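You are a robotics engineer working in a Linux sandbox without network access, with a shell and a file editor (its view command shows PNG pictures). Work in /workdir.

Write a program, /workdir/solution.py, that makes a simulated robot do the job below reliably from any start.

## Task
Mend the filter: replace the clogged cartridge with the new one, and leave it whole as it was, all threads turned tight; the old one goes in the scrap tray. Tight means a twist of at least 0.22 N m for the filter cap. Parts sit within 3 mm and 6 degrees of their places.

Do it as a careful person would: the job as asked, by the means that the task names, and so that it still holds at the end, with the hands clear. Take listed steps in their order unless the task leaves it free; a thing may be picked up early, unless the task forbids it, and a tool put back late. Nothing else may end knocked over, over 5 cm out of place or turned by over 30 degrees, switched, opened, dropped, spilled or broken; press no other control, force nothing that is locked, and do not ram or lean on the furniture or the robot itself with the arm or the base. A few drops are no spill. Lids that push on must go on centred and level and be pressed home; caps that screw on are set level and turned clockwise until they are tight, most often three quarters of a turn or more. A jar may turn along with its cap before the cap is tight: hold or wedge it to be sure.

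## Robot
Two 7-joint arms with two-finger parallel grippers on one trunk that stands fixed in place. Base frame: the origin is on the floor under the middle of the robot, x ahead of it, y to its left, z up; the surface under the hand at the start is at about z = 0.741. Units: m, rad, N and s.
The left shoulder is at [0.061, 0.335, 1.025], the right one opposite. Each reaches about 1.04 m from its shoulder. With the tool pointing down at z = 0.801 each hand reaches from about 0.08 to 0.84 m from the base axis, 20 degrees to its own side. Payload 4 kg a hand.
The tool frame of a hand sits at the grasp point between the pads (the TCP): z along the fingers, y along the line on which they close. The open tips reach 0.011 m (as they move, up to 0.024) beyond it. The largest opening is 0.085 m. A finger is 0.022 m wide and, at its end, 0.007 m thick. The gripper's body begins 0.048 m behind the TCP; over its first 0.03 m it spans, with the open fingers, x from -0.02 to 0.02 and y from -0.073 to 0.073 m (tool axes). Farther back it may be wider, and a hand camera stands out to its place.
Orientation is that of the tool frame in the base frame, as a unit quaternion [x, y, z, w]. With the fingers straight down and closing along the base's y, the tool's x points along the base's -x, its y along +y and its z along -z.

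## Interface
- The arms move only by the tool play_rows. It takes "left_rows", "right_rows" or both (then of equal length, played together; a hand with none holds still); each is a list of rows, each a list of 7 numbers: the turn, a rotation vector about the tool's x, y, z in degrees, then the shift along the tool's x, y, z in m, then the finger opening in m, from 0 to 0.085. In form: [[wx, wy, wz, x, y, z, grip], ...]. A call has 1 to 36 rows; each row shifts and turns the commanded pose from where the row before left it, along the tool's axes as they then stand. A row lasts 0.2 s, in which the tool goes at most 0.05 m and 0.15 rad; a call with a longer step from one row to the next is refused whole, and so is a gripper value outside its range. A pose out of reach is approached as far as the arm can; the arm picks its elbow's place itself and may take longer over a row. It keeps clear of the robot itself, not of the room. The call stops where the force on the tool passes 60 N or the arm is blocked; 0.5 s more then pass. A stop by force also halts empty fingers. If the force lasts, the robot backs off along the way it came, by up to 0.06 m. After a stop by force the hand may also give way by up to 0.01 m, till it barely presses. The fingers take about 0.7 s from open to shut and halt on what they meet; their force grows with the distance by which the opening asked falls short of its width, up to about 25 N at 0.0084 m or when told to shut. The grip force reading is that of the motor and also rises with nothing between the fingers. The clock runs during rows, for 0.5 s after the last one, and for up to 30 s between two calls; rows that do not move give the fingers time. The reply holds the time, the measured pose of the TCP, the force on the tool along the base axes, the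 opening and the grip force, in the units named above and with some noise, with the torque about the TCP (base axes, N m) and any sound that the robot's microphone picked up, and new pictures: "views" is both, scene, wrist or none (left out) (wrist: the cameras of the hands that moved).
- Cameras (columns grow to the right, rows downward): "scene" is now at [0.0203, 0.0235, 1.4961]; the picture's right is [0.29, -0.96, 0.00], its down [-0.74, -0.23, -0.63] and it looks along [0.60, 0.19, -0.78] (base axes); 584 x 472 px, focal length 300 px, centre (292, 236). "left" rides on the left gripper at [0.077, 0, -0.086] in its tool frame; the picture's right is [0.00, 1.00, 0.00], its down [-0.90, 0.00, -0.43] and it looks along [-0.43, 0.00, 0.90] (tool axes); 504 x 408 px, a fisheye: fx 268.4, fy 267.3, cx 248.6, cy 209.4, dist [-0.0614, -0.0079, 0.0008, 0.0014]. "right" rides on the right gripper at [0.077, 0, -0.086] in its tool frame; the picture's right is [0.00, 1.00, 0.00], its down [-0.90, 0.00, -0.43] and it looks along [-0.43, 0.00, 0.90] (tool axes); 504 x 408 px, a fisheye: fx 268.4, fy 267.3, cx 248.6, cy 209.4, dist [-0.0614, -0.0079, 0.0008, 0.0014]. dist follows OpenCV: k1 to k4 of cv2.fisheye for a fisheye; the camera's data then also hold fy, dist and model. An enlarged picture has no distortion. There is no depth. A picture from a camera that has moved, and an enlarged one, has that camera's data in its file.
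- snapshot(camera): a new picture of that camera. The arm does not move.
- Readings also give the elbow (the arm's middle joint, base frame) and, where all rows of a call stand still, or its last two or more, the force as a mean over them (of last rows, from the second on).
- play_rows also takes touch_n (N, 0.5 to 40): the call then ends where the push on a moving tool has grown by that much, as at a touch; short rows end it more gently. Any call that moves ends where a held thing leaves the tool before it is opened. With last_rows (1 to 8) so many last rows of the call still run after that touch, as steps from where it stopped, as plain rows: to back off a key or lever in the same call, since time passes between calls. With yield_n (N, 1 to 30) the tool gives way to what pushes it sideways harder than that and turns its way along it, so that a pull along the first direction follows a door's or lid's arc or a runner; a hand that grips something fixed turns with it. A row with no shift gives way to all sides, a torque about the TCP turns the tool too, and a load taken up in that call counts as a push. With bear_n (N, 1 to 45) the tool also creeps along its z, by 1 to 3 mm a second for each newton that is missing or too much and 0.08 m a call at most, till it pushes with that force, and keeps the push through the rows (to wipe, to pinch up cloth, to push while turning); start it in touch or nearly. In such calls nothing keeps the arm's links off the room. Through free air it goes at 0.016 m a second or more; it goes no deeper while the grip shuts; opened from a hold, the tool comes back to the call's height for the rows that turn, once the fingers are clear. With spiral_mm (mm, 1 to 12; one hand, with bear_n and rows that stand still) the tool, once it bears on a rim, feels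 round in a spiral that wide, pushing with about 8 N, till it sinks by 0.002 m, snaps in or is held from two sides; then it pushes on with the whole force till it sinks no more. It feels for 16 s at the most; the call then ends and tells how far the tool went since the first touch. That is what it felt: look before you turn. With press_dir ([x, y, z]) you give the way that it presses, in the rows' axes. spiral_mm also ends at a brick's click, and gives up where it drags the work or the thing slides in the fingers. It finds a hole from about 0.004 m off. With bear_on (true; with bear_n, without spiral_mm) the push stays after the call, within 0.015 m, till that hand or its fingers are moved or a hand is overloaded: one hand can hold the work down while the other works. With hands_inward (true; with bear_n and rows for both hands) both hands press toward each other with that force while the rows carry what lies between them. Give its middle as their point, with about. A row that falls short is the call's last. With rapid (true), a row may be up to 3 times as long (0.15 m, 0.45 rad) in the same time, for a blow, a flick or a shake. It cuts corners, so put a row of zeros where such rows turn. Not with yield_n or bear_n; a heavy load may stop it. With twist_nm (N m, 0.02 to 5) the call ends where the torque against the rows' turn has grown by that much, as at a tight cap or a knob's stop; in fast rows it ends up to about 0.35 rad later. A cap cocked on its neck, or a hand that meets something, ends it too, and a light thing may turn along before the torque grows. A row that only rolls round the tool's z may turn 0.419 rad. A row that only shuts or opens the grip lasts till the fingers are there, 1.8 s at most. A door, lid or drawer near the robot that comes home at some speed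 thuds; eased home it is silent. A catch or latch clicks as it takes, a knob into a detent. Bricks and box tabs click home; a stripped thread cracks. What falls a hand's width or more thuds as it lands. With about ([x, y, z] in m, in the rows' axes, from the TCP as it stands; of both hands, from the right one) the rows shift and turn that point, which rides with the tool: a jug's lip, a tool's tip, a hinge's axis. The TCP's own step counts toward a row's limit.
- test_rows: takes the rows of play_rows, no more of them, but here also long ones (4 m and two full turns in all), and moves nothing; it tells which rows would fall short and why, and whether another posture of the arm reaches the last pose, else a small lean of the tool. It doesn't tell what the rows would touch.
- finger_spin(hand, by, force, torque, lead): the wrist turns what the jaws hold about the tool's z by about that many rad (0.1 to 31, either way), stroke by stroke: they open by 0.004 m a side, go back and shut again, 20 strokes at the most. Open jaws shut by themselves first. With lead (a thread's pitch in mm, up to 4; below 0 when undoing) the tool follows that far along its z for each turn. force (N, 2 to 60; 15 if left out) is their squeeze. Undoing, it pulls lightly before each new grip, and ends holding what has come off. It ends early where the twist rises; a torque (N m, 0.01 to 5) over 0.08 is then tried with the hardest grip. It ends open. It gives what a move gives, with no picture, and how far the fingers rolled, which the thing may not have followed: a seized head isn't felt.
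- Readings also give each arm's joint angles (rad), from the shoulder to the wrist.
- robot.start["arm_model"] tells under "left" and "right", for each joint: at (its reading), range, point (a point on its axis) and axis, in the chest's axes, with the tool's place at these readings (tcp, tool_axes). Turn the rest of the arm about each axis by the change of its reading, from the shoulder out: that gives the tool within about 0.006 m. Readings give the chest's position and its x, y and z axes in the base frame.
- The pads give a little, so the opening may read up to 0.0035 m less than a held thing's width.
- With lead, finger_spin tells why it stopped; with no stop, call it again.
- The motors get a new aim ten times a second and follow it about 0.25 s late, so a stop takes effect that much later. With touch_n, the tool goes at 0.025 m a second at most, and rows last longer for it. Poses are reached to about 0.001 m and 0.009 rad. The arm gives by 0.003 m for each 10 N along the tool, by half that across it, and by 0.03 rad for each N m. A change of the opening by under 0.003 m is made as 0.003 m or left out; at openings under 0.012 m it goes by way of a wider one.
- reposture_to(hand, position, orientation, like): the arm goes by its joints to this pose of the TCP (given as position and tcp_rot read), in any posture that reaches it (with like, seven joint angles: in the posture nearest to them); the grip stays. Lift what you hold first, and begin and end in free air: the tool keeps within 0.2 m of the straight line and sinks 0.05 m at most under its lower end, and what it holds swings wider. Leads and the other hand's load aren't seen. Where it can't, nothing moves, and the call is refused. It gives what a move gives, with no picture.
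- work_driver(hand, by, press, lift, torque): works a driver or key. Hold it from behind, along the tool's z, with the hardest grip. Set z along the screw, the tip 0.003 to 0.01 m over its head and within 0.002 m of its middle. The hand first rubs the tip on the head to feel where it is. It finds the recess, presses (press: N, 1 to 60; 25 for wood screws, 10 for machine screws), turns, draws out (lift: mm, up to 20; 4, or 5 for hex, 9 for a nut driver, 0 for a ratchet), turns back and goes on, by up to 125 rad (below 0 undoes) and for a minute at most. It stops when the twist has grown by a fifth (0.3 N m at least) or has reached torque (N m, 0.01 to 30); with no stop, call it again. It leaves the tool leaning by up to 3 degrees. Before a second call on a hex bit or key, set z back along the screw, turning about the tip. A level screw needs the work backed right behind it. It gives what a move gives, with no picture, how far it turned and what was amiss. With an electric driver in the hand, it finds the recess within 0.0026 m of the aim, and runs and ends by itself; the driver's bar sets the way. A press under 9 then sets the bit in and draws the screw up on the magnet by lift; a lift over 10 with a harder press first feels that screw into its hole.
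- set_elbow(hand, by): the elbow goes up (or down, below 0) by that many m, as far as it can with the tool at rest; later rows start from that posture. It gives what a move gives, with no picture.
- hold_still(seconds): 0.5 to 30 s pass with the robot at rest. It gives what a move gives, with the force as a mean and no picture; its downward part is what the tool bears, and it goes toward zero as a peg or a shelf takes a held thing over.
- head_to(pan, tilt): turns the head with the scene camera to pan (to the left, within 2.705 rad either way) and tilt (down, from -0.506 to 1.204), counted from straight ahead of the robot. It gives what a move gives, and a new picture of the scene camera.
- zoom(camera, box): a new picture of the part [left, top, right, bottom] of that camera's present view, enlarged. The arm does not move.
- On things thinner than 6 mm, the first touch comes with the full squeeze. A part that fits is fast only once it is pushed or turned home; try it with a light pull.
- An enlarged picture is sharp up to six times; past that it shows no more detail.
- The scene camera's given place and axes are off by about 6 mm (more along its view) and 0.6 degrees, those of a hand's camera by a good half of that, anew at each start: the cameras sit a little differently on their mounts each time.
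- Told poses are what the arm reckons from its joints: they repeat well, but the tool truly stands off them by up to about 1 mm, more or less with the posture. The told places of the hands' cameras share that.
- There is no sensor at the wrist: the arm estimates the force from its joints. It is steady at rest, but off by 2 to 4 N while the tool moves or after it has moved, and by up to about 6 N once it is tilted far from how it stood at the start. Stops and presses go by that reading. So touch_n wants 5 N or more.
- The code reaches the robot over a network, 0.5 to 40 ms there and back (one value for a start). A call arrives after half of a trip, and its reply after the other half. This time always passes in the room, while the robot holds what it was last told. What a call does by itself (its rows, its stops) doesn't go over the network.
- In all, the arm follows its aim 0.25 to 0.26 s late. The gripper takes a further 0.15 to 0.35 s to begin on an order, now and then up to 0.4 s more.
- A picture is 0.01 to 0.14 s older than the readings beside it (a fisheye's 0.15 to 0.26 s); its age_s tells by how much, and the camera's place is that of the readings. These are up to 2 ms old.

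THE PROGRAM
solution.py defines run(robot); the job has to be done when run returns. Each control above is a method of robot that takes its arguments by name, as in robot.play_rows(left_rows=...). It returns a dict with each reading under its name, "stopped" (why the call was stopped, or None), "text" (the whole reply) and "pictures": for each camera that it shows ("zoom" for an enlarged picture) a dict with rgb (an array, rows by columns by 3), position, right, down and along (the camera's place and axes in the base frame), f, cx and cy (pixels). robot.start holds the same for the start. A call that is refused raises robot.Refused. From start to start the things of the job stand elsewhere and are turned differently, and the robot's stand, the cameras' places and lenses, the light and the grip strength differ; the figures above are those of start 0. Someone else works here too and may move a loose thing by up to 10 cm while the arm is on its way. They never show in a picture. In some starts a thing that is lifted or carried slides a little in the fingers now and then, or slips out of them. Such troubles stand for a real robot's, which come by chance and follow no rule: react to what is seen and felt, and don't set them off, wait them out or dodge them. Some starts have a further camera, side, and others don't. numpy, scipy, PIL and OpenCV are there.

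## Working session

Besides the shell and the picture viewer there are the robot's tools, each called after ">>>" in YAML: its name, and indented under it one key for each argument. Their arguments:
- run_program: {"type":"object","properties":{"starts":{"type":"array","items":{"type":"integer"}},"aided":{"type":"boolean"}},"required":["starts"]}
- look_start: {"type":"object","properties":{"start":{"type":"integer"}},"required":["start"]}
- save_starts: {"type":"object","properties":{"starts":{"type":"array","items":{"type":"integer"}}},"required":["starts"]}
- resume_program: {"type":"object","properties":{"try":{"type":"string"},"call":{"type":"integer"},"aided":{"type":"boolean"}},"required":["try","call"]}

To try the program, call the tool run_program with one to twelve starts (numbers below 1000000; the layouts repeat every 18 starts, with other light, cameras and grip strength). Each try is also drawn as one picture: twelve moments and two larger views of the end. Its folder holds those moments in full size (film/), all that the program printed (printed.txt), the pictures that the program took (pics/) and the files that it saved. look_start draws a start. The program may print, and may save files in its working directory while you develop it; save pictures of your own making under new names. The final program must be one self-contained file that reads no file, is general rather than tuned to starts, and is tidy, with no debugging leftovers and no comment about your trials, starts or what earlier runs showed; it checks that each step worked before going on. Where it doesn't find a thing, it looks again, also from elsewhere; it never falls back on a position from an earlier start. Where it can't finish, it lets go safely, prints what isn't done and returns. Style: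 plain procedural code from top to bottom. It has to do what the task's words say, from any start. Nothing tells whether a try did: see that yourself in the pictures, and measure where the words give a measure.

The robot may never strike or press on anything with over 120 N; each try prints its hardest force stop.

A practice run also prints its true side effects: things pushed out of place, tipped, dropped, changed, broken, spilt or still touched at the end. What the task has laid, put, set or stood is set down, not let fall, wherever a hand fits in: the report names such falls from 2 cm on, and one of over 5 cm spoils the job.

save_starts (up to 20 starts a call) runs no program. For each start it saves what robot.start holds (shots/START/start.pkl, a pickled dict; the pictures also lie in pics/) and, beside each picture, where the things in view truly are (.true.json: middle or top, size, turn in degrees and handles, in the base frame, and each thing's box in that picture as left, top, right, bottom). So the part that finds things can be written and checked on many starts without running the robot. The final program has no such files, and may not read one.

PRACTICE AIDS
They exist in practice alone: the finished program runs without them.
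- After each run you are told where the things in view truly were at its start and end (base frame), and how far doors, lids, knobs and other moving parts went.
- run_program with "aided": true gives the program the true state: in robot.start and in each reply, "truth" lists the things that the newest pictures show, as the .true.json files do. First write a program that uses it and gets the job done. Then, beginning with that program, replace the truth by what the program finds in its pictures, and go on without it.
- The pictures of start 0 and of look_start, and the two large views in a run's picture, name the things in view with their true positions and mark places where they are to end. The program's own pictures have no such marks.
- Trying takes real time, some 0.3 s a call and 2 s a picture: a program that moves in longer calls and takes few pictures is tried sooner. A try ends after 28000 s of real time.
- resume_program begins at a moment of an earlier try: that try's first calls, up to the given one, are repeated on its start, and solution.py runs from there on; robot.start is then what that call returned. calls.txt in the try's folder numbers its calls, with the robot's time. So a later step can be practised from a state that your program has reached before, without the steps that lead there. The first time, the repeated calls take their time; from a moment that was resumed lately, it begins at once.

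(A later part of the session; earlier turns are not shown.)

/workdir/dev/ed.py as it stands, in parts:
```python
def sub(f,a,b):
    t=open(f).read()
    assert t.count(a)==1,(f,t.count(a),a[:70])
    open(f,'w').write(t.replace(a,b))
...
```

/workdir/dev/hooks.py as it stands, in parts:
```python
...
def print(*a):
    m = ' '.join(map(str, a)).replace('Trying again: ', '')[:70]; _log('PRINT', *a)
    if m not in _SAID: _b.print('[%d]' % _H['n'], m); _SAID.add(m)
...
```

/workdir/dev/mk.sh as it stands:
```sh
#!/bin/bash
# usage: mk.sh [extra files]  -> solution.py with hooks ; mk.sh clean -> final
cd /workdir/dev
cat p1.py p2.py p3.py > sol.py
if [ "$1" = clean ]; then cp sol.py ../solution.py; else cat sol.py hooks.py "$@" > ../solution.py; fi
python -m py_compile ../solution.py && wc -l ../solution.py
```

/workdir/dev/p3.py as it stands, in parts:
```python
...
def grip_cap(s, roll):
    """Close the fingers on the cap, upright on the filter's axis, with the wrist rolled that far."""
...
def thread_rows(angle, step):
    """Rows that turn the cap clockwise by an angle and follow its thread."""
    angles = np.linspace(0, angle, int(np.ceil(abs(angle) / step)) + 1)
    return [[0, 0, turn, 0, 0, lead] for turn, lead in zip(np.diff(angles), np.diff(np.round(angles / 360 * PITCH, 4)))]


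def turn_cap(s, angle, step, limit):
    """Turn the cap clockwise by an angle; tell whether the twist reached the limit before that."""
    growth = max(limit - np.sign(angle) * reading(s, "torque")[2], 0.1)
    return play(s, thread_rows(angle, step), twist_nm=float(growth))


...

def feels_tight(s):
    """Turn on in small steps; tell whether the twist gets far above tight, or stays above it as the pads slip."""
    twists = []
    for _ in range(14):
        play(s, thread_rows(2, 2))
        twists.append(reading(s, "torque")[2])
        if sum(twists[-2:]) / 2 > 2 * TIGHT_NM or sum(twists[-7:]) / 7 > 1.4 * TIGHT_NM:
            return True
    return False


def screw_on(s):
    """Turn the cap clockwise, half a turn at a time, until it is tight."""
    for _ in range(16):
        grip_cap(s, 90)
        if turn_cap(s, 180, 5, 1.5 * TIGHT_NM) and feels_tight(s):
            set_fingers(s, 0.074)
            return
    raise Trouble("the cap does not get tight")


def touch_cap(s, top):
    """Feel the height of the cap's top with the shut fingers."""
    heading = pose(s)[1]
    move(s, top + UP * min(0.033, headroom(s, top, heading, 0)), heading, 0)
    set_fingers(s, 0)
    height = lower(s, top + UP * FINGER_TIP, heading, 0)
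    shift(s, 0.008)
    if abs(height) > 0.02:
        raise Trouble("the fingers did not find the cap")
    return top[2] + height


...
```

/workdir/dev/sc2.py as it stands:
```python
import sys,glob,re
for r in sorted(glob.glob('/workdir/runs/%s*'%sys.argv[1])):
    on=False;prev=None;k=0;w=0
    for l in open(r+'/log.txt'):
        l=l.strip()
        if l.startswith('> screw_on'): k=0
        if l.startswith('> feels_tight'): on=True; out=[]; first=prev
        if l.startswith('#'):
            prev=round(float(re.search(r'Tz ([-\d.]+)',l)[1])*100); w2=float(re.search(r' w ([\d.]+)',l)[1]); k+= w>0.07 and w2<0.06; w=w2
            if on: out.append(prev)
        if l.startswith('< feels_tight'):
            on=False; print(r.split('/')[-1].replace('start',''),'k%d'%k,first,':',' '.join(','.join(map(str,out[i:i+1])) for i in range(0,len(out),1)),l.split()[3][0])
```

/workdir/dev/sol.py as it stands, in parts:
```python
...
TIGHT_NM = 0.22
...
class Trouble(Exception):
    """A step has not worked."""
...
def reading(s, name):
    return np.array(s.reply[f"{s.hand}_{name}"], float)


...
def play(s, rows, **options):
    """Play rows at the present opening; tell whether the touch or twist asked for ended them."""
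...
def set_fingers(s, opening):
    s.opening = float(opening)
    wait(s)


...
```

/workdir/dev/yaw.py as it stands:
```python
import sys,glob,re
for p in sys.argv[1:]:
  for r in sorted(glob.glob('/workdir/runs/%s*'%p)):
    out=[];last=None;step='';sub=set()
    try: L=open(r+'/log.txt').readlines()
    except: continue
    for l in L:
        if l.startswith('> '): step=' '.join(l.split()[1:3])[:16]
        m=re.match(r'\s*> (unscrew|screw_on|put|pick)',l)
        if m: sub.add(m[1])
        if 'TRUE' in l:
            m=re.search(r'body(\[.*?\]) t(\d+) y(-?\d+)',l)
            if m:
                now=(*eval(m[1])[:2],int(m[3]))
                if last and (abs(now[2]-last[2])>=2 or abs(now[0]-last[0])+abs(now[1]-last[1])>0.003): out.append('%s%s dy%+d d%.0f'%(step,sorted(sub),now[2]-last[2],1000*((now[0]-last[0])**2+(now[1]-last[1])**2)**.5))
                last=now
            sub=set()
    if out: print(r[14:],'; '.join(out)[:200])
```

```bash
cd /workdir/dev && cat ed.py && cat > e27.py <<'E'
import re
p=open('p3.py').read()
a=p.index('def feels_tight(s):'); b=p.index('def touch_cap(')
p=p[:a]+'''def feels_tight(s):
    """Turn on in small steps until the twist is well above tight, and let go.

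    The torque reading has an offset, so the twist is judged by how far the reading falls as the fingers open.
    """
    twists = []
    while len(twists) < 14 and sum(twists[-2:]) / 2 < 2 * TIGHT_NM and sum(twists[-7:]) / 7 < 1.4 * TIGHT_NM:
        play(s, thread_rows(2, 2))
        twists.append(reading(s, "torque")[2])
    set_fingers(s, 0.074)
    return twists[-1] - reading(s, "torque")[2] > 1.3 * TIGHT_NM


def screw_on(s):
    """Turn the cap clockwise, half a turn at a time, until it is tight."""
    for _ in range(24):
        grip_cap(s, 90)
        if turn_cap(s, 180, 5, 1.5 * TIGHT_NM) and feels_tight(s):
            return
    raise Trouble("the cap does not get tight")


'''+p[b:]
open('p3.py','w').write(p)
E
python e27.py && ./mk.sh && python - <<'E'
import glob,re,numpy as np
d=[]
for r in sorted(glob.glob('/workdir/runs/0[12]*')):
    try: v=[float(x) for x in re.findall(r'< touch_cap = ([\d.]+)',open(r+'/log.txt').read())]
    except: continue
    if len(v)>1: d.append(round((v[-1]-v[0])*1e4))
print(sorted(d))
E
```

```text
def sub(f,a,b):
    t=open(f).read()
    assert t.count(a)==1,(f,t.count(a),a[:70])
    open(f,'w').write(t.replace(a,b))
def fn(f,name,b):
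    import re
    t=open(f).read()
    m=re.search(r'^def %s\(.*?(?=^\S|\Z)'%name,t[:],re.S|re.M) 
    i=t.index('def %s('%name); m=re.search(r'\n\n\n(?=\S)|\n*\Z',t[i:])
    j=i+m.start()
    open(f,'w').write(t[:i]+b.strip('\n')+t[j:] if b.strip() else t[:i]+t[j:].lstrip('\n'))
1188 ../solution.py
[-5, -5, -5, -5, -4, -4, -4, -4, -4, -3, -3, -3, -3, -3, -3, -2, -2, -2, -2, -2, -2, -2, -2, -2, -1, -1, -1, -1, -1, -1, -1, -1, -1, 0, 0, 0, 0, 0, 0, 0, 0, 1, 1, 1, 1, 1, 1, 1, 1, 1, 1, 1, 1, 1, 1, 1, 1, 1, 2, 2, 2, 2, 2, 3, 3, 3, 3, 3, 4, 5]
```

```bash
cd /workdir/dev && python -c "
from ed import sub
sub('p3.py','top[2]) > 0.0015:','top[2]) > 0.0012:')" && ./mk.sh
```

```text
1188 ../solution.py
```

>>> run_program:
  starts: [2002,116,133,147,16,25,124,2]
  aided: true

```text
start 2002: the program ran to its end; ended at 536 s after 315 calls; force stops 0; side effects: none; picture: runs/028_start2002/film.png
truly, at the start (base frame, m): new cartridge middle [0.66, -0.117, 0.779], turned 79.0 degrees; filter bowl middle [0.557, -0.153, 0.823], turned -105.0 degrees; filter cap middle [0.557, -0.153, 0.873], turned -105.0 degrees; clogged cartridge middle [0.557, -0.153, 0.819], turned -105.0 degrees; scrap tray top [0.508, -0.303, 0.745], turned -105.0 degrees; scrap tray middle [0.508, -0.303, 0.756], turned -105.0 degrees; filter body middle [0.557, -0.153, 0.809], turned -105.0 degrees
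truly, at the end (base frame, m): new cartridge middle [0.557, -0.152, 0.819], turned 79.0 degrees; filter bowl middle [0.556, -0.153, 0.823], turned -105.0 degrees; filter cap middle [0.557, -0.152, 0.873], turned 154.0 degrees; clogged cartridge middle [0.508, -0.303, 0.783], turned -121.0 degrees; scrap tray top [0.508, -0.303, 0.745], turned -105.0 degrees; scrap tray middle [0.508, -0.303, 0.756], turned -105.0 degrees; filter body middle [0.557, -0.152, 0.809], turned -105.0 degrees; filter work board middle [0.615, -0.168, 0.737], turned -105.0 degrees; filter leaflet middle [0.778, -0.21, 0.874], turned -105.0 degrees
[313] The filter is mended.
calls 315 time 536.1 hand right cpu 9

start 116: the program ran to its end; ended at 510 s after 283 calls; force stops 0; side effects: none; picture: runs/028_start116/film.png
truly, at the start (base frame, m): new cartridge middle [0.479, 0.139, 0.792], turned -103.0 degrees; filter bowl middle [0.434, -0.049, 0.836], turned -88.0 degrees; filter cap middle [0.434, -0.049, 0.886], turned -88.0 degrees; clogged cartridge middle [0.434, -0.049, 0.832], turned -88.0 degrees; scrap tray top [0.431, -0.207, 0.758], turned -88.0 degrees; scrap tray middle [0.431, -0.207, 0.769], turned -88.0 degrees; filter body middle [0.434, -0.049, 0.822], turned -88.0 degrees; filter leaflet middle [0.663, -0.039, 0.887], turned -88.0 degrees; filter work board middle [0.494, -0.046, 0.75], turned -88.0 degrees
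truly, at the end (base frame, m): new cartridge middle [0.434, -0.049, 0.832], turned -115.0 degrees; filter bowl middle [0.434, -0.049, 0.836], turned -88.0 degrees; filter cap middle [0.434, -0.049, 0.886], turned 173.0 degrees; clogged cartridge middle [0.432, -0.207, 0.796], turned -107.0 degrees; scrap tray top [0.431, -0.207, 0.758], turned -88.0 degrees; scrap tray middle [0.431, -0.207, 0.769], turned -88.0 degrees; filter body middle [0.434, -0.049, 0.822], turned -88.0 degrees; filter leaflet middle [0.663, -0.039, 0.887], turned -88.0 degrees; green tube middle [0.472, 0.483, 0.758]; filter work board middle [0.494, -0.046, 0.75], turned -88.0 degrees; blue coupling middle [0.525, 0.333, 0.762], turned -90.0 degrees; orange tube middle [0.566, 0.487, 0.758]; green coupling middle [0.463, 0.696, 0.762], turned -86.0 degrees; green coupling middle [0.48, 0.271, 0.762], turned -122.0 degrees; orange coupling middle [0.556, 0.7, 0.762], turned -87.0 degrees; orange coupling middle [0.574, 0.275, 0.762], turned -118.0 degrees
[281] The filter is mended.
calls 283 time 510.4 hand right cpu 9

start 133: the program ran to its end; ended at 547 s after 307 calls; force stops 0; side effects: none; picture: runs/028_start133/film.png
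truly, at the start (base frame, m): new cartridge middle [0.496, 0.206, 0.795], turned -19.0 degrees; filter bowl middle [0.502, -0.016, 0.839], turned -100.0 degrees; filter cap middle [0.502, -0.016, 0.889], turned -100.0 degrees; clogged cartridge middle [0.502, -0.016, 0.835], turned -100.0 degrees; scrap tray top [0.466, -0.17, 0.761], turned -100.0 degrees; scrap tray middle [0.466, -0.17, 0.772], turned -100.0 degrees; filter body middle [0.502, -0.016, 0.825], turned -100.0 degrees; filter work board middle [0.561, -0.026, 0.753], turned -100.0 degrees; filter leaflet middle [0.728, -0.055, 0.89], turned -100.0 degrees
truly, at the end (base frame, m): new cartridge middle [0.502, -0.015, 0.835], turned -46.0 degrees; filter bowl middle [0.502, -0.015, 0.839], turned -99.0 degrees; filter cap middle [0.502, -0.015, 0.889], turned 164.0 degrees; clogged cartridge middle [0.466, -0.17, 0.799], turned -115.0 degrees; scrap tray top [0.466, -0.17, 0.761], turned -100.0 degrees; filter body middle [0.502, -0.015, 0.825], turned -100.0 degrees; scrap tray middle [0.466, -0.17, 0.772], turned -100.0 degrees; filter work board middle [0.561, -0.026, 0.753], turned -100.0 degrees
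[305] The filter is mended.
calls 307 time 546.9 hand left cpu 13

start 147: the program ran to its end; ended at 539 s after 297 calls; force stops 0; side effects: none; picture: runs/028_start147/film.png
truly, at the start (base frame, m): new cartridge middle [0.583, 0.283, 0.782], turned 156.0 degrees; filter bowl middle [0.524, 0.073, 0.826], turned -87.0 degrees; filter cap middle [0.524, 0.073, 0.876], turned -87.0 degrees; clogged cartridge middle [0.524, 0.073, 0.822], turned -87.0 degrees; scrap tray top [0.521, -0.086, 0.748], turned -87.0 degrees; green coupling middle [0.567, 0.393, 0.752], turned -122.0 degrees; filter body middle [0.524, 0.073, 0.811], turned -87.0 degrees; scrap tray middle [0.521, -0.086, 0.759], turned -87.0 degrees; filter work board middle [0.584, 0.076, 0.739], turned -87.0 degrees; orange coupling middle [0.661, 0.397, 0.752], turned -118.0 degrees; blue coupling middle [0.612, 0.455, 0.752], turned -90.0 degrees; filter leaflet middle [0.752, 0.084, 0.876], turned -87.0 degrees; pink coupling middle [0.705, 0.459, 0.752], turned -90.0 degrees
truly, at the end (base frame, m): new cartridge middle [0.523, 0.073, 0.822], turned 132.0 degrees; filter bowl middle [0.523, 0.072, 0.826], turned -72.0 degrees; filter cap middle [0.523, 0.073, 0.876], turned 173.0 degrees; clogged cartridge middle [0.523, -0.086, 0.786], turned -100.0 degrees; scrap tray top [0.521, -0.086, 0.748], turned -87.0 degrees; filter body middle [0.523, 0.073, 0.811], turned -88.0 degrees; scrap tray middle [0.521, -0.086, 0.759], turned -87.0 degrees; filter work board middle [0.583, 0.076, 0.739], turned -87.0 degrees; filter leaflet middle [0.752, 0.084, 0.876], turned -87.0 degrees
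[295] The filter is mended.
calls 297 time 539.4 hand left cpu 13

start 16: the program ran to its end; ended at 544 s after 297 calls; force stops 0; side effects: none; picture: runs/028_start16/film.png
truly, at the start (base frame, m): new cartridge middle [0.684, 0.175, 0.778], turned 72.0 degrees; filter bowl middle [0.654, -0.001, 0.822], turned -96.0 degrees; filter cap middle [0.654, -0.001, 0.872], turned -96.0 degrees; clogged cartridge middle [0.654, -0.001, 0.818], turned -96.0 degrees; scrap tray top [0.629, -0.158, 0.744], turned -96.0 degrees; scrap tray middle [0.629, -0.158, 0.755], turned -96.0 degrees
truly, at the end (base frame, m): new cartridge middle [0.654, -0.002, 0.818], turned 64.0 degrees; filter bowl middle [0.655, -0.001, 0.822], turned -93.0 degrees; filter cap middle [0.654, -0.002, 0.872], turned 159.0 degrees; clogged cartridge middle [0.63, -0.157, 0.782], turned -107.0 degrees; scrap tray top [0.629, -0.158, 0.744], turned -96.0 degrees; filter body middle [0.654, -0.002, 0.808], turned -96.0 degrees
[295] The filter is mended.
calls 297 time 543.9 hand left cpu 13

start 25: the program ran to its end; ended at 531 s after 299 calls; force stops 0; side effects: none; picture: runs/028_start25/film.png
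truly, at the start (base frame, m): new cartridge middle [0.496, 0.206, 0.788], turned -19.0 degrees; filter bowl middle [0.502, -0.016, 0.832], turned -100.0 degrees; filter cap middle [0.502, -0.016, 0.882], turned -100.0 degrees; clogged cartridge middle [0.502, -0.016, 0.828], turned -100.0 degrees; scrap tray top [0.466, -0.17, 0.754], turned -100.0 degrees; scrap tray middle [0.466, -0.17, 0.765], turned -100.0 degrees; filter body middle [0.502, -0.016, 0.817], turned -100.0 degrees; filter leaflet middle [0.728, -0.055, 0.883], turned -100.0 degrees; filter work board middle [0.561, -0.026, 0.745], turned -100.0 degrees; green coupling middle [0.614, 0.287, 0.758], turned -134.0 degrees; blue coupling middle [0.67, 0.338, 0.758], turned -102.0 degrees; orange coupling middle [0.706, 0.271, 0.758], turned -130.0 degrees
truly, at the end (base frame, m): new cartridge middle [0.501, -0.017, 0.828], turned -42.0 degrees; filter bowl middle [0.5, -0.016, 0.832], turned -102.0 degrees; filter cap middle [0.501, -0.017, 0.882], turned 159.0 degrees; clogged cartridge middle [0.467, -0.17, 0.792], turned -117.0 degrees; scrap tray top [0.466, -0.17, 0.754], turned -100.0 degrees; filter body middle [0.501, -0.017, 0.817], turned -103.0 degrees; scrap tray middle [0.466, -0.17, 0.765], turned -100.0 degrees; filter work board middle [0.561, -0.026, 0.745], turned -100.0 degrees
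[297] The filter is mended.
calls 299 time 530.6 hand left cpu 13

start 124: the program ran to its end; ended at 575 s after 343 calls; force stops 0; side effects: none; picture: runs/028_start124/film.png
truly, at the start (base frame, m): new cartridge middle [0.684, 0.175, 0.784], turned 72.0 degrees; filter bowl middle [0.654, -0.001, 0.828], turned -96.0 degrees; filter cap middle [0.654, -0.001, 0.878], turned -96.0 degrees; clogged cartridge middle [0.654, -0.001, 0.824], turned -96.0 degrees; scrap tray top [0.629, -0.158, 0.75], turned -96.0 degrees; scrap tray middle [0.629, -0.158, 0.761], turned -96.0 degrees; filter body middle [0.654, -0.001, 0.814], turned -96.0 degrees
truly, at the end (base frame, m): new cartridge middle [0.653, -0.002, 0.824], turned 56.0 degrees; filter bowl middle [0.653, -0.002, 0.828], turned -98.0 degrees; filter cap middle [0.653, -0.002, 0.878], turned 165.0 degrees; clogged cartridge middle [0.629, -0.157, 0.788], turned -108.0 degrees; scrap tray top [0.629, -0.158, 0.75], turned -96.0 degrees; filter body middle [0.653, -0.002, 0.814], turned -97.0 degrees
[341] The filter is mended.
calls 343 time 575.0 hand left cpu 9

start 2: the program ran to its end; ended at 534 s after 307 calls; force stops 0; side effects: none; picture: runs/028_start2/film.png
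truly, at the start (base frame, m): new cartridge middle [0.415, 0.283, 0.789], turned 57.0 degrees; filter bowl middle [0.494, 0.106, 0.833], turned -80.0 degrees; filter cap middle [0.494, 0.106, 0.882], turned -80.0 degrees; clogged cartridge middle [0.494, 0.106, 0.829], turned -80.0 degrees; scrap tray top [0.511, -0.052, 0.755], turned -80.0 degrees; scrap tray middle [0.511, -0.052, 0.766], turned -80.0 degrees; filter body middle [0.494, 0.106, 0.818], turned -80.0 degrees; green coupling middle [0.499, 0.429, 0.759], turned -115.0 degrees; filter work board middle [0.554, 0.116, 0.746], turned -80.0 degrees
truly, at the end (base frame, m): new cartridge middle [0.493, 0.106, 0.829], turned 37.0 degrees; filter bowl middle [0.494, 0.107, 0.833], turned -84.0 degrees; filter cap middle [0.494, 0.106, 0.882], turned 179.0 degrees; clogged cartridge middle [0.513, -0.052, 0.793], turned -93.0 degrees; scrap tray top [0.511, -0.052, 0.755], turned -80.0 degrees; filter body middle [0.494, 0.106, 0.818], turned -80.0 degrees; scrap tray middle [0.511, -0.052, 0.766], turned -80.0 degrees; filter work board middle [0.554, 0.116, 0.746], turned -80.0 degrees; filter leaflet middle [0.72, 0.144, 0.883], turned -80.0 degrees
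[305] The filter is mended.
calls 307 time 534.4 hand left cpu 15
```

```bash
cd /workdir/dev; python sc2.py 028 | awk '{n=NF; printf "%s %s n=%d  %s>%s drop %d %s\n",$1,$2,n-6,$(n-2),$(n-1),$(n-2)-$(n-1),$n}'; python yaw.py 028; grep -il "crack\|thud" /workdir/runs/02[578]*/log.txt; ./mk.sh clean; awk 'length>120' ../solution.py | wc -l; md5sum ../solution.py
```

```text
028_116 k9 n=6  37>-6 drop 43 T
028_124 k2 n=14  11>-7 drop 18 F
028_124 k4 n=14  16>14 drop 2 F
028_124 k7 n=14  11>14 drop -3 F
028_124 k9 n=14  14>14 drop 0 F
028_124 k10 n=2  60>26 drop 34 T
028_133 k1 n=14  17>15 drop 2 F
028_133 k8 n=2  66>18 drop 48 T
028_147 k9 n=2  57>-4 drop 61 T
028_16 k9 n=2  121>18 drop 103 T
028_2 k9 n=2  50>2 drop 48 T
028_2002 k1 n=14  21>13 drop 8 F
028_2002 k4 n=14  15>13 drop 2 F
028_2002 k6 n=7  30>28 drop 2 F
028_2002 k9 n=2  65>8 drop 57 T
028_25 k9 n=2  86>8 drop 78 T
028_start124 keep_scrapped cl['screw_on'] dy-2 d1
028_start25 set_aside bowl['pick', 'put', 'unscrew'] dy-2 d1
/workdir/runs/025_start143/log.txt
1117 ../solution.py
0
d6c36b84d96794d0f6fac02ce41e6407  ../solution.py
```

>>> run_program:
  starts: [2012,2013,2014,2015,2016,2017,2018,2019,2020,2021,2022,2023]

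```text
start 2012: the program ran to its end; ended at 515 s after 282 calls; force stops 0; side effects: none; picture: runs/029_start2012/film.png
truly, at the start (base frame, m): new cartridge middle [0.522, 0.349, 0.789], turned 80.0 degrees; filter bowl middle [0.495, 0.14, 0.833], turned -85.0 degrees; filter cap middle [0.495, 0.14, 0.883], turned -85.0 degrees; clogged cartridge middle [0.495, 0.14, 0.829], turned -85.0 degrees; scrap tray top [0.498, -0.019, 0.755], turned -85.0 degrees; filter body middle [0.495, 0.14, 0.819], turned -85.0 degrees; green coupling middle [0.528, 0.461, 0.759], turned -120.0 degrees; filter work board middle [0.555, 0.144, 0.747], turned -85.0 degrees; filter leaflet middle [0.723, 0.158, 0.884], turned -85.0 degrees; scrap tray middle [0.498, -0.019, 0.766], turned -85.0 degrees; orange coupling middle [0.622, 0.468, 0.759], turned -116.0 degrees; blue coupling middle [0.571, 0.524, 0.759], turned -88.0 degrees
truly, at the end (base frame, m): new cartridge middle [0.495, 0.14, 0.829], turned 53.0 degrees; filter bowl middle [0.494, 0.14, 0.833], turned -83.0 degrees; filter cap middle [0.495, 0.14, 0.883], turned 174.0 degrees; clogged cartridge middle [0.5, -0.019, 0.793], turned -101.0 degrees; scrap tray top [0.498, -0.019, 0.755], turned -85.0 degrees; filter body middle [0.495, 0.14, 0.819], turned -86.0 degrees; scrap tray middle [0.498, -0.019, 0.766], turned -85.0 degrees; filter work board middle [0.555, 0.144, 0.747], turned -85.0 degrees; filter leaflet middle [0.723, 0.158, 0.884], turned -85.0 degrees
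The filter is mended.

start 2013: the program ran to its end; ended at 562 s after 321 calls; force stops 0; side effects: none; picture: runs/029_start2013/film.png
truly, at the start (base frame, m): new cartridge middle [0.502, 0.203, 0.789], turned -15.0 degrees; filter bowl middle [0.553, 0.062, 0.833], turned -88.0 degrees; filter cap middle [0.553, 0.062, 0.883], turned -88.0 degrees; clogged cartridge middle [0.553, 0.062, 0.829], turned -88.0 degrees; scrap tray top [0.548, -0.096, 0.755], turned -88.0 degrees; green coupling middle [0.602, 0.381, 0.759], turned -123.0 degrees; scrap tray middle [0.548, -0.096, 0.766], turned -88.0 degrees; filter body middle [0.553, 0.062, 0.818], turned -88.0 degrees; blue coupling middle [0.647, 0.443, 0.759], turned -90.0 degrees; filter work board middle [0.613, 0.064, 0.746], turned -88.0 degrees; orange coupling middle [0.696, 0.384, 0.759], turned -118.0 degrees; filter leaflet middle [0.781, 0.069, 0.883], turned -88.0 degrees; pink coupling middle [0.741, 0.446, 0.759], turned -90.0 degrees
truly, at the end (base frame, m): new cartridge middle [0.551, 0.063, 0.829], turned -28.0 degrees; filter bowl middle [0.551, 0.062, 0.833], turned -78.0 degrees; filter cap middle [0.551, 0.062, 0.883], turned 170.0 degrees; clogged cartridge middle [0.55, -0.095, 0.793], turned -100.0 degrees; scrap tray top [0.548, -0.096, 0.755], turned -88.0 degrees; filter body middle [0.551, 0.062, 0.818], turned -88.0 degrees; scrap tray middle [0.548, -0.096, 0.766], turned -88.0 degrees; filter work board middle [0.613, 0.064, 0.746], turned -88.0 degrees
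Trying again: the hand met something on its way to the bowl
The filter is mended.

start 2014: the program ran to its end; ended at 537 s after 297 calls; force stops 0; side effects: none; picture: runs/029_start2014/film.png
truly, at the start (base frame, m): new cartridge middle [0.684, 0.175, 0.794], turned 72.0 degrees; filter bowl middle [0.654, -0.002, 0.838], turned -96.0 degrees; filter cap middle [0.654, -0.002, 0.888], turned -96.0 degrees; clogged cartridge middle [0.654, -0.002, 0.834], turned -96.0 degrees; scrap tray top [0.629, -0.158, 0.76], turned -96.0 degrees
truly, at the end (base frame, m): new cartridge middle [0.654, -0.001, 0.834], turned 56.0 degrees; filter bowl middle [0.653, -0.001, 0.838], turned -97.0 degrees; filter cap middle [0.653, -0.001, 0.888], turned 156.0 degrees; clogged cartridge middle [0.629, -0.158, 0.798], turned -107.0 degrees; scrap tray top [0.629, -0.158, 0.76], turned -96.0 degrees; filter body middle [0.653, -0.001, 0.824], turned -96.0 degrees
The filter is mended.

start 2015: the program ran to its end; ended at 500 s after 277 calls; force stops 0; side effects: none; picture: runs/029_start2015/film.png
truly, at the start (base frame, m): new cartridge middle [0.507, 0.235, 0.78], turned -126.0 degrees; filter bowl middle [0.526, 0.125, 0.824], turned -81.0 degrees; filter cap middle [0.526, 0.125, 0.874], turned -81.0 degrees; clogged cartridge middle [0.526, 0.125, 0.82], turned -81.0 degrees; scrap tray top [0.54, -0.033, 0.746], turned -81.0 degrees; scrap tray middle [0.54, -0.033, 0.757], turned -81.0 degrees; filter body middle [0.526, 0.125, 0.81], turned -81.0 degrees
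truly, at the end (base frame, m): new cartridge middle [0.525, 0.125, 0.82], turned -137.0 degrees; filter bowl middle [0.525, 0.125, 0.824], turned -82.0 degrees; filter cap middle [0.525, 0.124, 0.874], turned -175.0 degrees; clogged cartridge middle [0.54, -0.032, 0.784], turned -95.0 degrees; scrap tray top [0.539, -0.033, 0.746], turned -81.0 degrees; filter body middle [0.525, 0.124, 0.81], turned -82.0 degrees; scrap tray middle [0.539, -0.033, 0.757], turned -81.0 degrees; filter work board middle [0.585, 0.134, 0.738], turned -81.0 degrees; filter leaflet middle [0.752, 0.159, 0.875], turned -81.0 degrees
The filter is mended.

start 2016: the program ran to its end; ended at 552 s after 315 calls; force stops 0; side effects: none; picture: runs/029_start2016/film.png
truly, at the start (base frame, m): new cartridge middle [0.57, 0.248, 0.796], turned -20.0 degrees; filter bowl middle [0.544, 0.115, 0.84], turned -89.0 degrees; filter cap middle [0.544, 0.115, 0.89], turned -89.0 degrees; clogged cartridge middle [0.544, 0.115, 0.836], turned -89.0 degrees; scrap tray top [0.536, -0.043, 0.762], turned -89.0 degrees; scrap tray middle [0.536, -0.043, 0.773], turned -89.0 degrees; filter body middle [0.544, 0.115, 0.826], turned -89.0 degrees; filter work board middle [0.604, 0.116, 0.754], turned -89.0 degrees
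truly, at the end (base frame, m): new cartridge middle [0.544, 0.115, 0.836], turned -36.0 degrees; filter bowl middle [0.544, 0.116, 0.84], turned -83.0 degrees; filter cap middle [0.544, 0.115, 0.89], turned 171.0 degrees; clogged cartridge middle [0.537, -0.043, 0.8], turned -113.0 degrees; scrap tray top [0.536, -0.043, 0.762], turned -89.0 degrees; filter body middle [0.544, 0.115, 0.826], turned -89.0 degrees; scrap tray middle [0.536, -0.043, 0.773], turned -89.0 degrees; filter work board middle [0.604, 0.116, 0.754], turned -89.0 degrees; filter leaflet middle [0.773, 0.118, 0.891], turned -89.0 degrees
Trying again: the clogged cartridge slipped out of the fingers
The filter is mended.

start 2017: the program ran to its end; ended at 536 s after 299 calls; force stops 0; side effects: none; picture: runs/029_start2017/film.png
truly, at the start (base frame, m): new cartridge middle [0.453, 0.219, 0.787], turned 132.0 degrees; filter bowl middle [0.544, 0.052, 0.831], turned -78.0 degrees; filter cap middle [0.544, 0.052, 0.881], turned -78.0 degrees; clogged cartridge middle [0.544, 0.052, 0.827], turned -78.0 degrees; scrap tray top [0.566, -0.104, 0.753], turned -78.0 degrees; scrap tray middle [0.566, -0.104, 0.764], turned -78.0 degrees; filter body middle [0.544, 0.052, 0.817], turned -78.0 degrees; green coupling middle [0.537, 0.375, 0.757], turned -113.0 degrees; filter work board middle [0.602, 0.064, 0.745], turned -78.0 degrees
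truly, at the end (base frame, m): new cartridge middle [0.544, 0.053, 0.827], turned 117.0 degrees; filter bowl middle [0.544, 0.053, 0.831], turned -78.0 degrees; filter cap middle [0.544, 0.052, 0.881], turned -176.0 degrees; clogged cartridge middle [0.567, -0.105, 0.791], turned -87.0 degrees; scrap tray top [0.566, -0.105, 0.753], turned -78.0 degrees; filter body middle [0.544, 0.052, 0.817], turned -79.0 degrees; filter work board middle [0.603, 0.064, 0.745], turned -78.0 degrees; scrap tray middle [0.566, -0.105, 0.764], turned -78.0 degrees
The filter is mended.

start 2018: the program ran to its end; ended at 505 s after 277 calls; force stops 0; side effects: none; picture: runs/029_start2018/film.png
truly, at the start (base frame, m): new cartridge middle [0.416, 0.283, 0.786], turned 57.0 degrees; filter bowl middle [0.495, 0.106, 0.83], turned -80.0 degrees; filter cap middle [0.495, 0.106, 0.88], turned -80.0 degrees; clogged cartridge middle [0.495, 0.106, 0.826], turned -80.0 degrees; scrap tray top [0.511, -0.052, 0.752], turned -80.0 degrees; green coupling middle [0.499, 0.429, 0.756], turned -115.0 degrees; scrap tray middle [0.511, -0.052, 0.763], turned -80.0 degrees; blue coupling middle [0.536, 0.496, 0.756], turned -83.0 degrees; orange coupling middle [0.592, 0.444, 0.756], turned -111.0 degrees; filter body middle [0.495, 0.106, 0.816], turned -80.0 degrees; pink coupling middle [0.628, 0.511, 0.756], turned -83.0 degrees; filter work board middle [0.554, 0.116, 0.744], turned -80.0 degrees; green tube middle [0.464, 0.638, 0.752]; filter leaflet middle [0.72, 0.144, 0.881], turned -80.0 degrees
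truly, at the end (base frame, m): new cartridge middle [0.495, 0.105, 0.826], turned 38.0 degrees; filter bowl middle [0.495, 0.105, 0.83], turned -83.0 degrees; filter cap middle [0.495, 0.105, 0.88], turned 179.0 degrees; clogged cartridge middle [0.515, -0.052, 0.79], turned -93.0 degrees; scrap tray top [0.511, -0.052, 0.752], turned -80.0 degrees; filter body middle [0.495, 0.105, 0.816], turned -80.0 degrees; scrap tray middle [0.511, -0.052, 0.763], turned -80.0 degrees; filter work board middle [0.554, 0.116, 0.744], turned -80.0 degrees; filter leaflet middle [0.72, 0.144, 0.881], turned -80.0 degrees
The filter is mended.

start 2019: the program ran to its end; ended at 510 s after 277 calls; force stops 0; side effects: none; picture: runs/029_start2019/film.png
truly, at the start (base frame, m): new cartridge middle [0.583, 0.283, 0.781], turned 156.0 degrees; filter bowl middle [0.524, 0.073, 0.825], turned -87.0 degrees; filter cap middle [0.524, 0.073, 0.875], turned -87.0 degrees; clogged cartridge middle [0.524, 0.073, 0.821], turned -87.0 degrees; scrap tray top [0.521, -0.086, 0.747], turned -87.0 degrees; green coupling middle [0.567, 0.393, 0.751], turned -122.0 degrees; filter body middle [0.524, 0.073, 0.811], turned -87.0 degrees; scrap tray middle [0.521, -0.086, 0.758], turned -87.0 degrees; orange coupling middle [0.661, 0.397, 0.751], turned -118.0 degrees; blue coupling middle [0.612, 0.455, 0.751], turned -90.0 degrees; filter work board middle [0.584, 0.076, 0.739], turned -87.0 degrees; filter leaflet middle [0.752, 0.084, 0.876], turned -87.0 degrees; pink coupling middle [0.705, 0.459, 0.751], turned -90.0 degrees
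truly, at the end (base frame, m): new cartridge middle [0.524, 0.073, 0.821], turned 132.0 degrees; filter bowl middle [0.524, 0.073, 0.825], turned -87.0 degrees; filter cap middle [0.524, 0.074, 0.875], turned 172.0 degrees; clogged cartridge middle [0.523, -0.086, 0.785], turned -100.0 degrees; scrap tray top [0.521, -0.085, 0.747], turned -87.0 degrees; filter body middle [0.524, 0.074, 0.811], turned -87.0 degrees; scrap tray middle [0.521, -0.085, 0.758], turned -87.0 degrees; filter work board middle [0.583, 0.076, 0.739], turned -87.0 degrees; filter leaflet middle [0.752, 0.084, 0.876], turned -87.0 degrees
The filter is mended.

start 2020: the program ran to its end; ended at 683 s after 495 calls; force stops 0; side effects: none; picture: runs/029_start2020/film.png
truly, at the start (base frame, m): new cartridge middle [0.66, -0.117, 0.79], turned 79.0 degrees; filter bowl middle [0.557, -0.153, 0.834], turned -105.0 degrees; filter cap middle [0.557, -0.153, 0.883], turned -105.0 degrees; clogged cartridge middle [0.557, -0.153, 0.83], turned -105.0 degrees; scrap tray top [0.508, -0.303, 0.756], turned -105.0 degrees; scrap tray middle [0.508, -0.303, 0.767], turned -105.0 degrees; green coupling middle [0.694, 0.14, 0.76], turned -139.0 degrees; filter body middle [0.557, -0.153, 0.819], turned -105.0 degrees; filter work board middle [0.615, -0.168, 0.747], turned -105.0 degrees; filter leaflet middle [0.778, -0.21, 0.884], turned -105.0 degrees; blue coupling middle [0.755, 0.186, 0.76], turned -107.0 degrees; orange coupling middle [0.785, 0.116, 0.76], turned -135.0 degrees
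truly, at the end (base frame, m): new cartridge middle [0.557, -0.153, 0.83], turned 78.0 degrees; filter bowl middle [0.556, -0.152, 0.834], turned -105.0 degrees; filter cap middle [0.621, -0.294, 0.764], turned -137.0 degrees; clogged cartridge middle [0.509, -0.302, 0.794], turned -121.0 degrees; scrap tray top [0.508, -0.303, 0.756], turned -105.0 degrees; scrap tray middle [0.508, -0.303, 0.767], turned -105.0 degrees; filter body middle [0.557, -0.153, 0.819], turned -105.0 degrees; filter work board middle [0.615, -0.168, 0.747], turned -105.0 degrees; filter leaflet middle [0.778, -0.211, 0.884], turned -105.0 degrees
Trying again: the cap is not on the filter
Trying again: the filter's seat is nowhere to be seen
Trying again: the filter's seat is nowhere to be seen
Trying again: the filter's seat is nowhere to be seen
Trying again: the filter's seat is nowhere to be seen
Trying again: the filter's seat is nowhere to be seen
Trying again: the filter's seat is nowhere to be seen
Trying again: the filter's seat is nowhere to be seen
Trying again: the filter's seat is nowhere to be seen
Stopped because the filter's seat is nowhere to be seen. Not done: screw the cap tight, see that the clogged cartridge is still in the tray

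start 2021: the program ran to its end; ended at 577 s after 320 calls; force stops 0; side effects: none; picture: runs/029_start2021/film.png
truly, at the start (base frame, m): new cartridge middle [0.51, 0.076, 0.791], turned -150.0 degrees; filter bowl middle [0.514, -0.112, 0.835], turned -96.0 degrees; filter cap middle [0.514, -0.112, 0.884], turned -96.0 degrees; clogged cartridge middle [0.514, -0.112, 0.831], turned -96.0 degrees; scrap tray top [0.487, -0.268, 0.757], turned -96.0 degrees; filter body middle [0.514, -0.112, 0.82], turned -96.0 degrees; green coupling middle [0.605, 0.197, 0.761], turned -131.0 degrees; scrap tray middle [0.487, -0.268, 0.768], turned -96.0 degrees; filter leaflet middle [0.741, -0.136, 0.885], turned -96.0 degrees; filter work board middle [0.573, -0.118, 0.748], turned -96.0 degrees; orange coupling middle [0.699, 0.188, 0.761], turned -126.0 degrees; blue coupling middle [0.658, 0.252, 0.761], turned -98.0 degrees; pink coupling middle [0.752, 0.242, 0.761], turned -98.0 degrees
truly, at the end (base frame, m): new cartridge middle [0.512, -0.113, 0.831], turned -169.0 degrees; filter bowl middle [0.512, -0.113, 0.835], turned -96.0 degrees; filter cap middle [0.513, -0.113, 0.884], turned -21.0 degrees; clogged cartridge middle [0.487, -0.267, 0.795], turned -113.0 degrees; scrap tray top [0.487, -0.268, 0.757], turned -96.0 degrees; scrap tray middle [0.487, -0.268, 0.768], turned -96.0 degrees; filter body middle [0.513, -0.113, 0.82], turned -96.0 degrees; filter work board middle [0.573, -0.119, 0.748], turned -96.0 degrees; filter leaflet middle [0.741, -0.136, 0.885], turned -96.0 degrees; green tube middle [0.628, 0.409, 0.756]
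Trying again: the bowl slipped out of the fingers
The filter is mended.

start 2022: the program ran to its end; ended at 534 s after 294 calls; force stops 0; side effects: none; picture: runs/029_start2022/film.png
truly, at the start (base frame, m): new cartridge middle [0.732, 0.158, 0.779], turned 126.0 degrees; filter bowl middle [0.673, -0.006, 0.823], turned -101.0 degrees; filter cap middle [0.673, -0.006, 0.873], turned -101.0 degrees; clogged cartridge middle [0.673, -0.006, 0.819], turned -101.0 degrees; scrap tray top [0.633, -0.159, 0.745], turned -101.0 degrees; scrap tray middle [0.633, -0.159, 0.756], turned -101.0 degrees; filter body middle [0.673, -0.006, 0.808], turned -101.0 degrees
truly, at the end (base frame, m): new cartridge middle [0.672, -0.005, 0.819], turned 111.0 degrees; filter bowl middle [0.672, -0.005, 0.823], turned -104.0 degrees; filter cap middle [0.672, -0.005, 0.873], turned 157.0 degrees; clogged cartridge middle [0.633, -0.159, 0.783], turned -114.0 degrees; scrap tray top [0.633, -0.159, 0.745], turned -101.0 degrees; filter body middle [0.672, -0.005, 0.808], turned -102.0 degrees
The filter is mended.

start 2023: the program ran to its end; ended at 554 s after 312 calls; force stops 0; side effects: none; picture: runs/029_start2023/film.png
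truly, at the start (base frame, m): new cartridge middle [0.496, 0.206, 0.782], turned -19.0 degrees; filter bowl middle [0.502, -0.016, 0.826], turned -100.0 degrees; filter cap middle [0.502, -0.016, 0.876], turned -100.0 degrees; clogged cartridge middle [0.502, -0.016, 0.822], turned -100.0 degrees; scrap tray top [0.466, -0.17, 0.748], turned -100.0 degrees; scrap tray middle [0.466, -0.17, 0.759], turned -100.0 degrees; filter body middle [0.502, -0.016, 0.812], turned -100.0 degrees; filter work board middle [0.561, -0.026, 0.74], turned -100.0 degrees; filter leaflet middle [0.728, -0.055, 0.877], turned -100.0 degrees; green coupling middle [0.614, 0.287, 0.752], turned -134.0 degrees
truly, at the end (base frame, m): new cartridge middle [0.502, -0.016, 0.822], turned -42.0 degrees; filter bowl middle [0.502, -0.016, 0.826], turned -116.0 degrees; filter cap middle [0.502, -0.016, 0.876], turned 166.0 degrees; clogged cartridge middle [0.467, -0.172, 0.786], turned -112.0 degrees; scrap tray top [0.466, -0.17, 0.748], turned -100.0 degrees; filter body middle [0.502, -0.016, 0.812], turned -100.0 degrees; scrap tray middle [0.466, -0.17, 0.759], turned -100.0 degrees; filter work board middle [0.561, -0.026, 0.74], turned -100.0 degrees
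Trying again: the bowl slipped out of the fingers
The filter is mended.
```

```bash
cd /workdir/runs/029_start2020; cp /workdir/solution.py /workdir/dev/final_v2.py; ls pics | grep png | tr '\n' ' '; echo; grep -n zoom calls.txt | awk '{print $1}' | cut -d: -f1 | tr '\n' ' '; cat /workdir/mont.py; cat pics/$(ls pics | grep 'zoom.json' | tail -1)
```

```text
000_left.png 000_right.png 000_scene.png 004_scene.png 005_zoom.png 009_right.png 010_zoom.png 013_right.png 014_zoom.png 016_right.png 018_zoom.png 020_right.png 021_zoom.png 024_right.png 025_zoom.png 036_right.png 038_right.png 040_right.png 043_right.png 046_right.png 047_zoom.png 125_right.png 126_zoom.png 146_right.png 147_zoom.png 157_right.png 170_right.png 171_zoom.png 174_right.png 176_right.png 177_zoom.png 180_right.png 182_zoom.png 200_right.png 201_zoom.png 204_right.png 206_zoom.png 224_right.png 225_zoom.png 228_right.png 229_zoom.png 233_right.png 235_right.png 237_right.png 239_right.png 240_zoom.png 242_right.png 243_zoom.png 245_right.png 246_zoom.png 250_right.png 251_zoom.png 268_right.png 269_zoom.png 277_right.png 278_zoom.png 281_right.png 283_right.png 285_right.png 288_right.png 289_zoom.png 293_right.png 294_zoom.png 299_right.png 300_zoom.png 304_right.png 305_zoom.png 309_right.png 310_zoom.png 313_right.png 316_right.png 319_right.png 320_zoom.png 323_right.png 325_right.png 331_right.png 333_zoom.png 337_right.png 338_zoom.png 341_right.png 343_right.png 346_right.png 347_zoom.png 350_right.png 352_right.png 359_right.png 360_zoom.png 364_right.png 365_zoom.png 368_right.png 370_right.png 373_right.png 374_zoom.png 378_right.png 380_right.png 386_right.png 387_zoom.png 391_right.png 392_zoom.png 395_right.png 397_right.png 401_right.png 402_zoom.png 405_right.png 407_right.png 413_right.png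 414_zoom.png 418_right.png 419_zoom.png 422_right.png 425_right.png 428_right.png 429_zoom.png 432_right.png 434_right.png 440_right.png 441_zoom.png 445_right.png 446_zoom.png 450_right.png 452_right.png 455_right.png 456_zoom.png 459_right.png 461_right.png 467_right.png 468_zoom.png 472_right.png 473_zoom.png 477_right.png 479_right.png 482_right.png 483_zoom.png 486_right.png 488_right.png 494_right.png 495_zoom.png 499_right.png 500_zoom.png 504_right.png 506_right.png 509_right.png 510_zoom.png 513_right.png 515_right.png 521_right.png 522_zoom.png 526_right.png 527_zoom.png 531_right.png 533_right.png 536_right.png 537_zoom.png 540_right.png 542_right.png 
4 8 11 14 17 20 38 101 120 141 147 151 169 173 191 195 205 208 211 215 232 240 251 256 261 266 271 280 292 297 306 318 323 332 344 349 358 370 375 384 396 401 410 422 427 436 448 453 462 474 479 488 import sys
from PIL import Image, ImageDraw
out=sys.argv[1]; cols=int(sys.argv[2]); fs=sys.argv[3:]
ims=[Image.open(f).convert('RGB') for f in fs]
w=max(i.width for i in ims); h=max(i.height for i in ims)
W=Image.new('RGB',(w*cols,h*((len(ims)+cols-1)//cols)))
for i,m in enumerate(ims):
    ImageDraw.Draw(m).text((3,3),'/'.join(fs[i].split('/')[-3:]).replace('pics/',''),fill=(255,255,0)); W.paste(m,((i%cols)*w,(i//cols)*h))
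if W.width>1800: W=W.resize((1800,W.height*1800//W.width),Image.LANCZOS)
W.save(out)
{"position": [0.6256, -0.1767, 1.0361], "right": [0.2586, -0.966, -0.0034], "down": [-0.9503, -0.255, 0.1789], "along": [-0.1737, -0.0431, -0.9838], "f": 728.6, "cx": 260.4, "cy": 172.2, "age_s": 0.217}
```

View /workdir/runs/029_start2020/film.png

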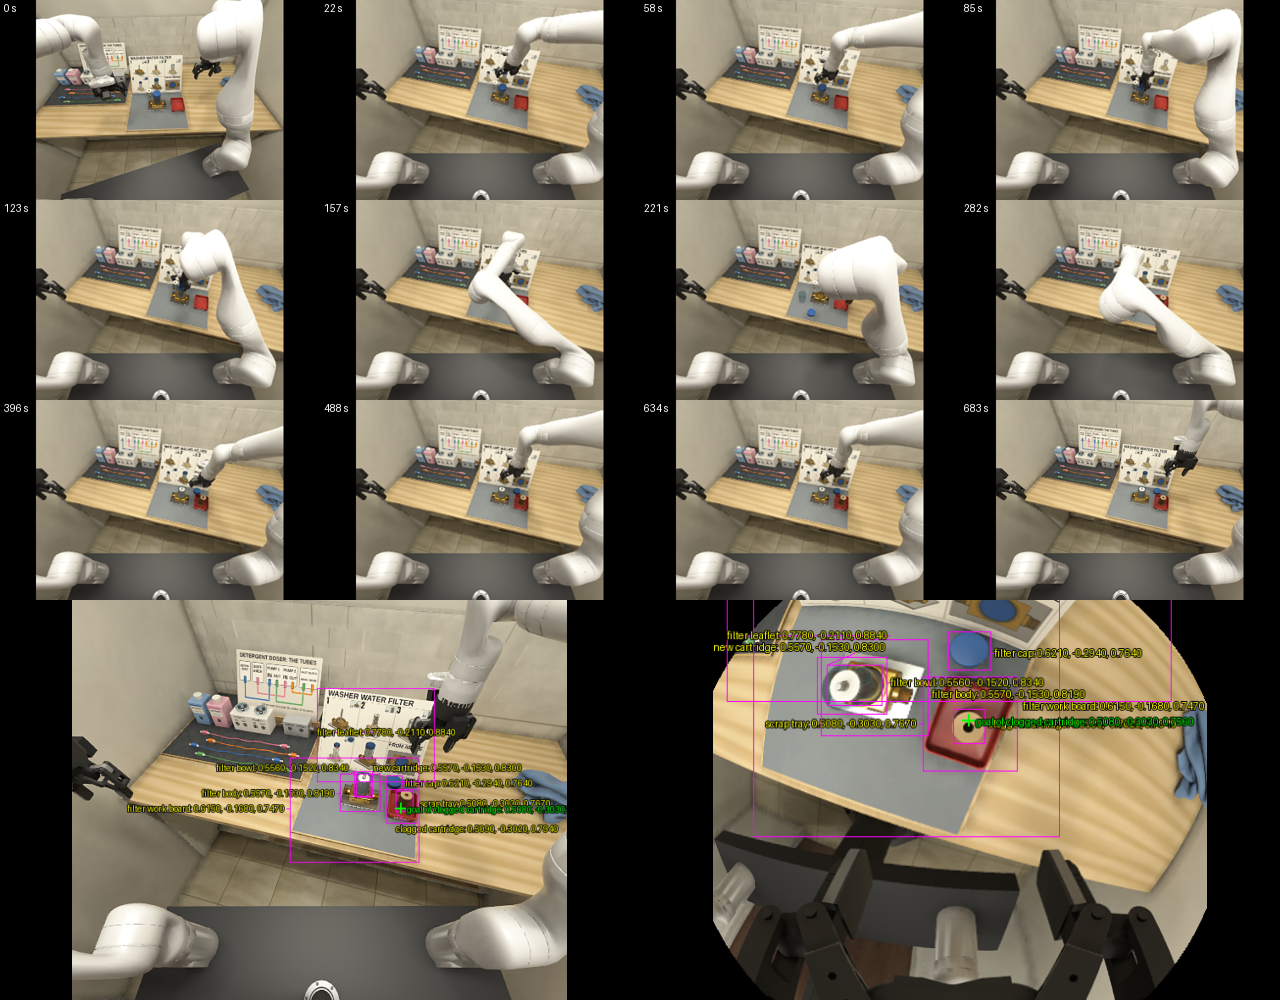

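```bash
cd /workdir/runs/029_start2020/pics; python /workdir/mont.py /tmp/m.png 3 047_zoom.png 177_zoom.png 225_zoom.png 251_zoom.png 269_zoom.png 278_zoom.png 310_zoom.png 320_zoom.png 338_zoom.png
```

```text
(no output)
```

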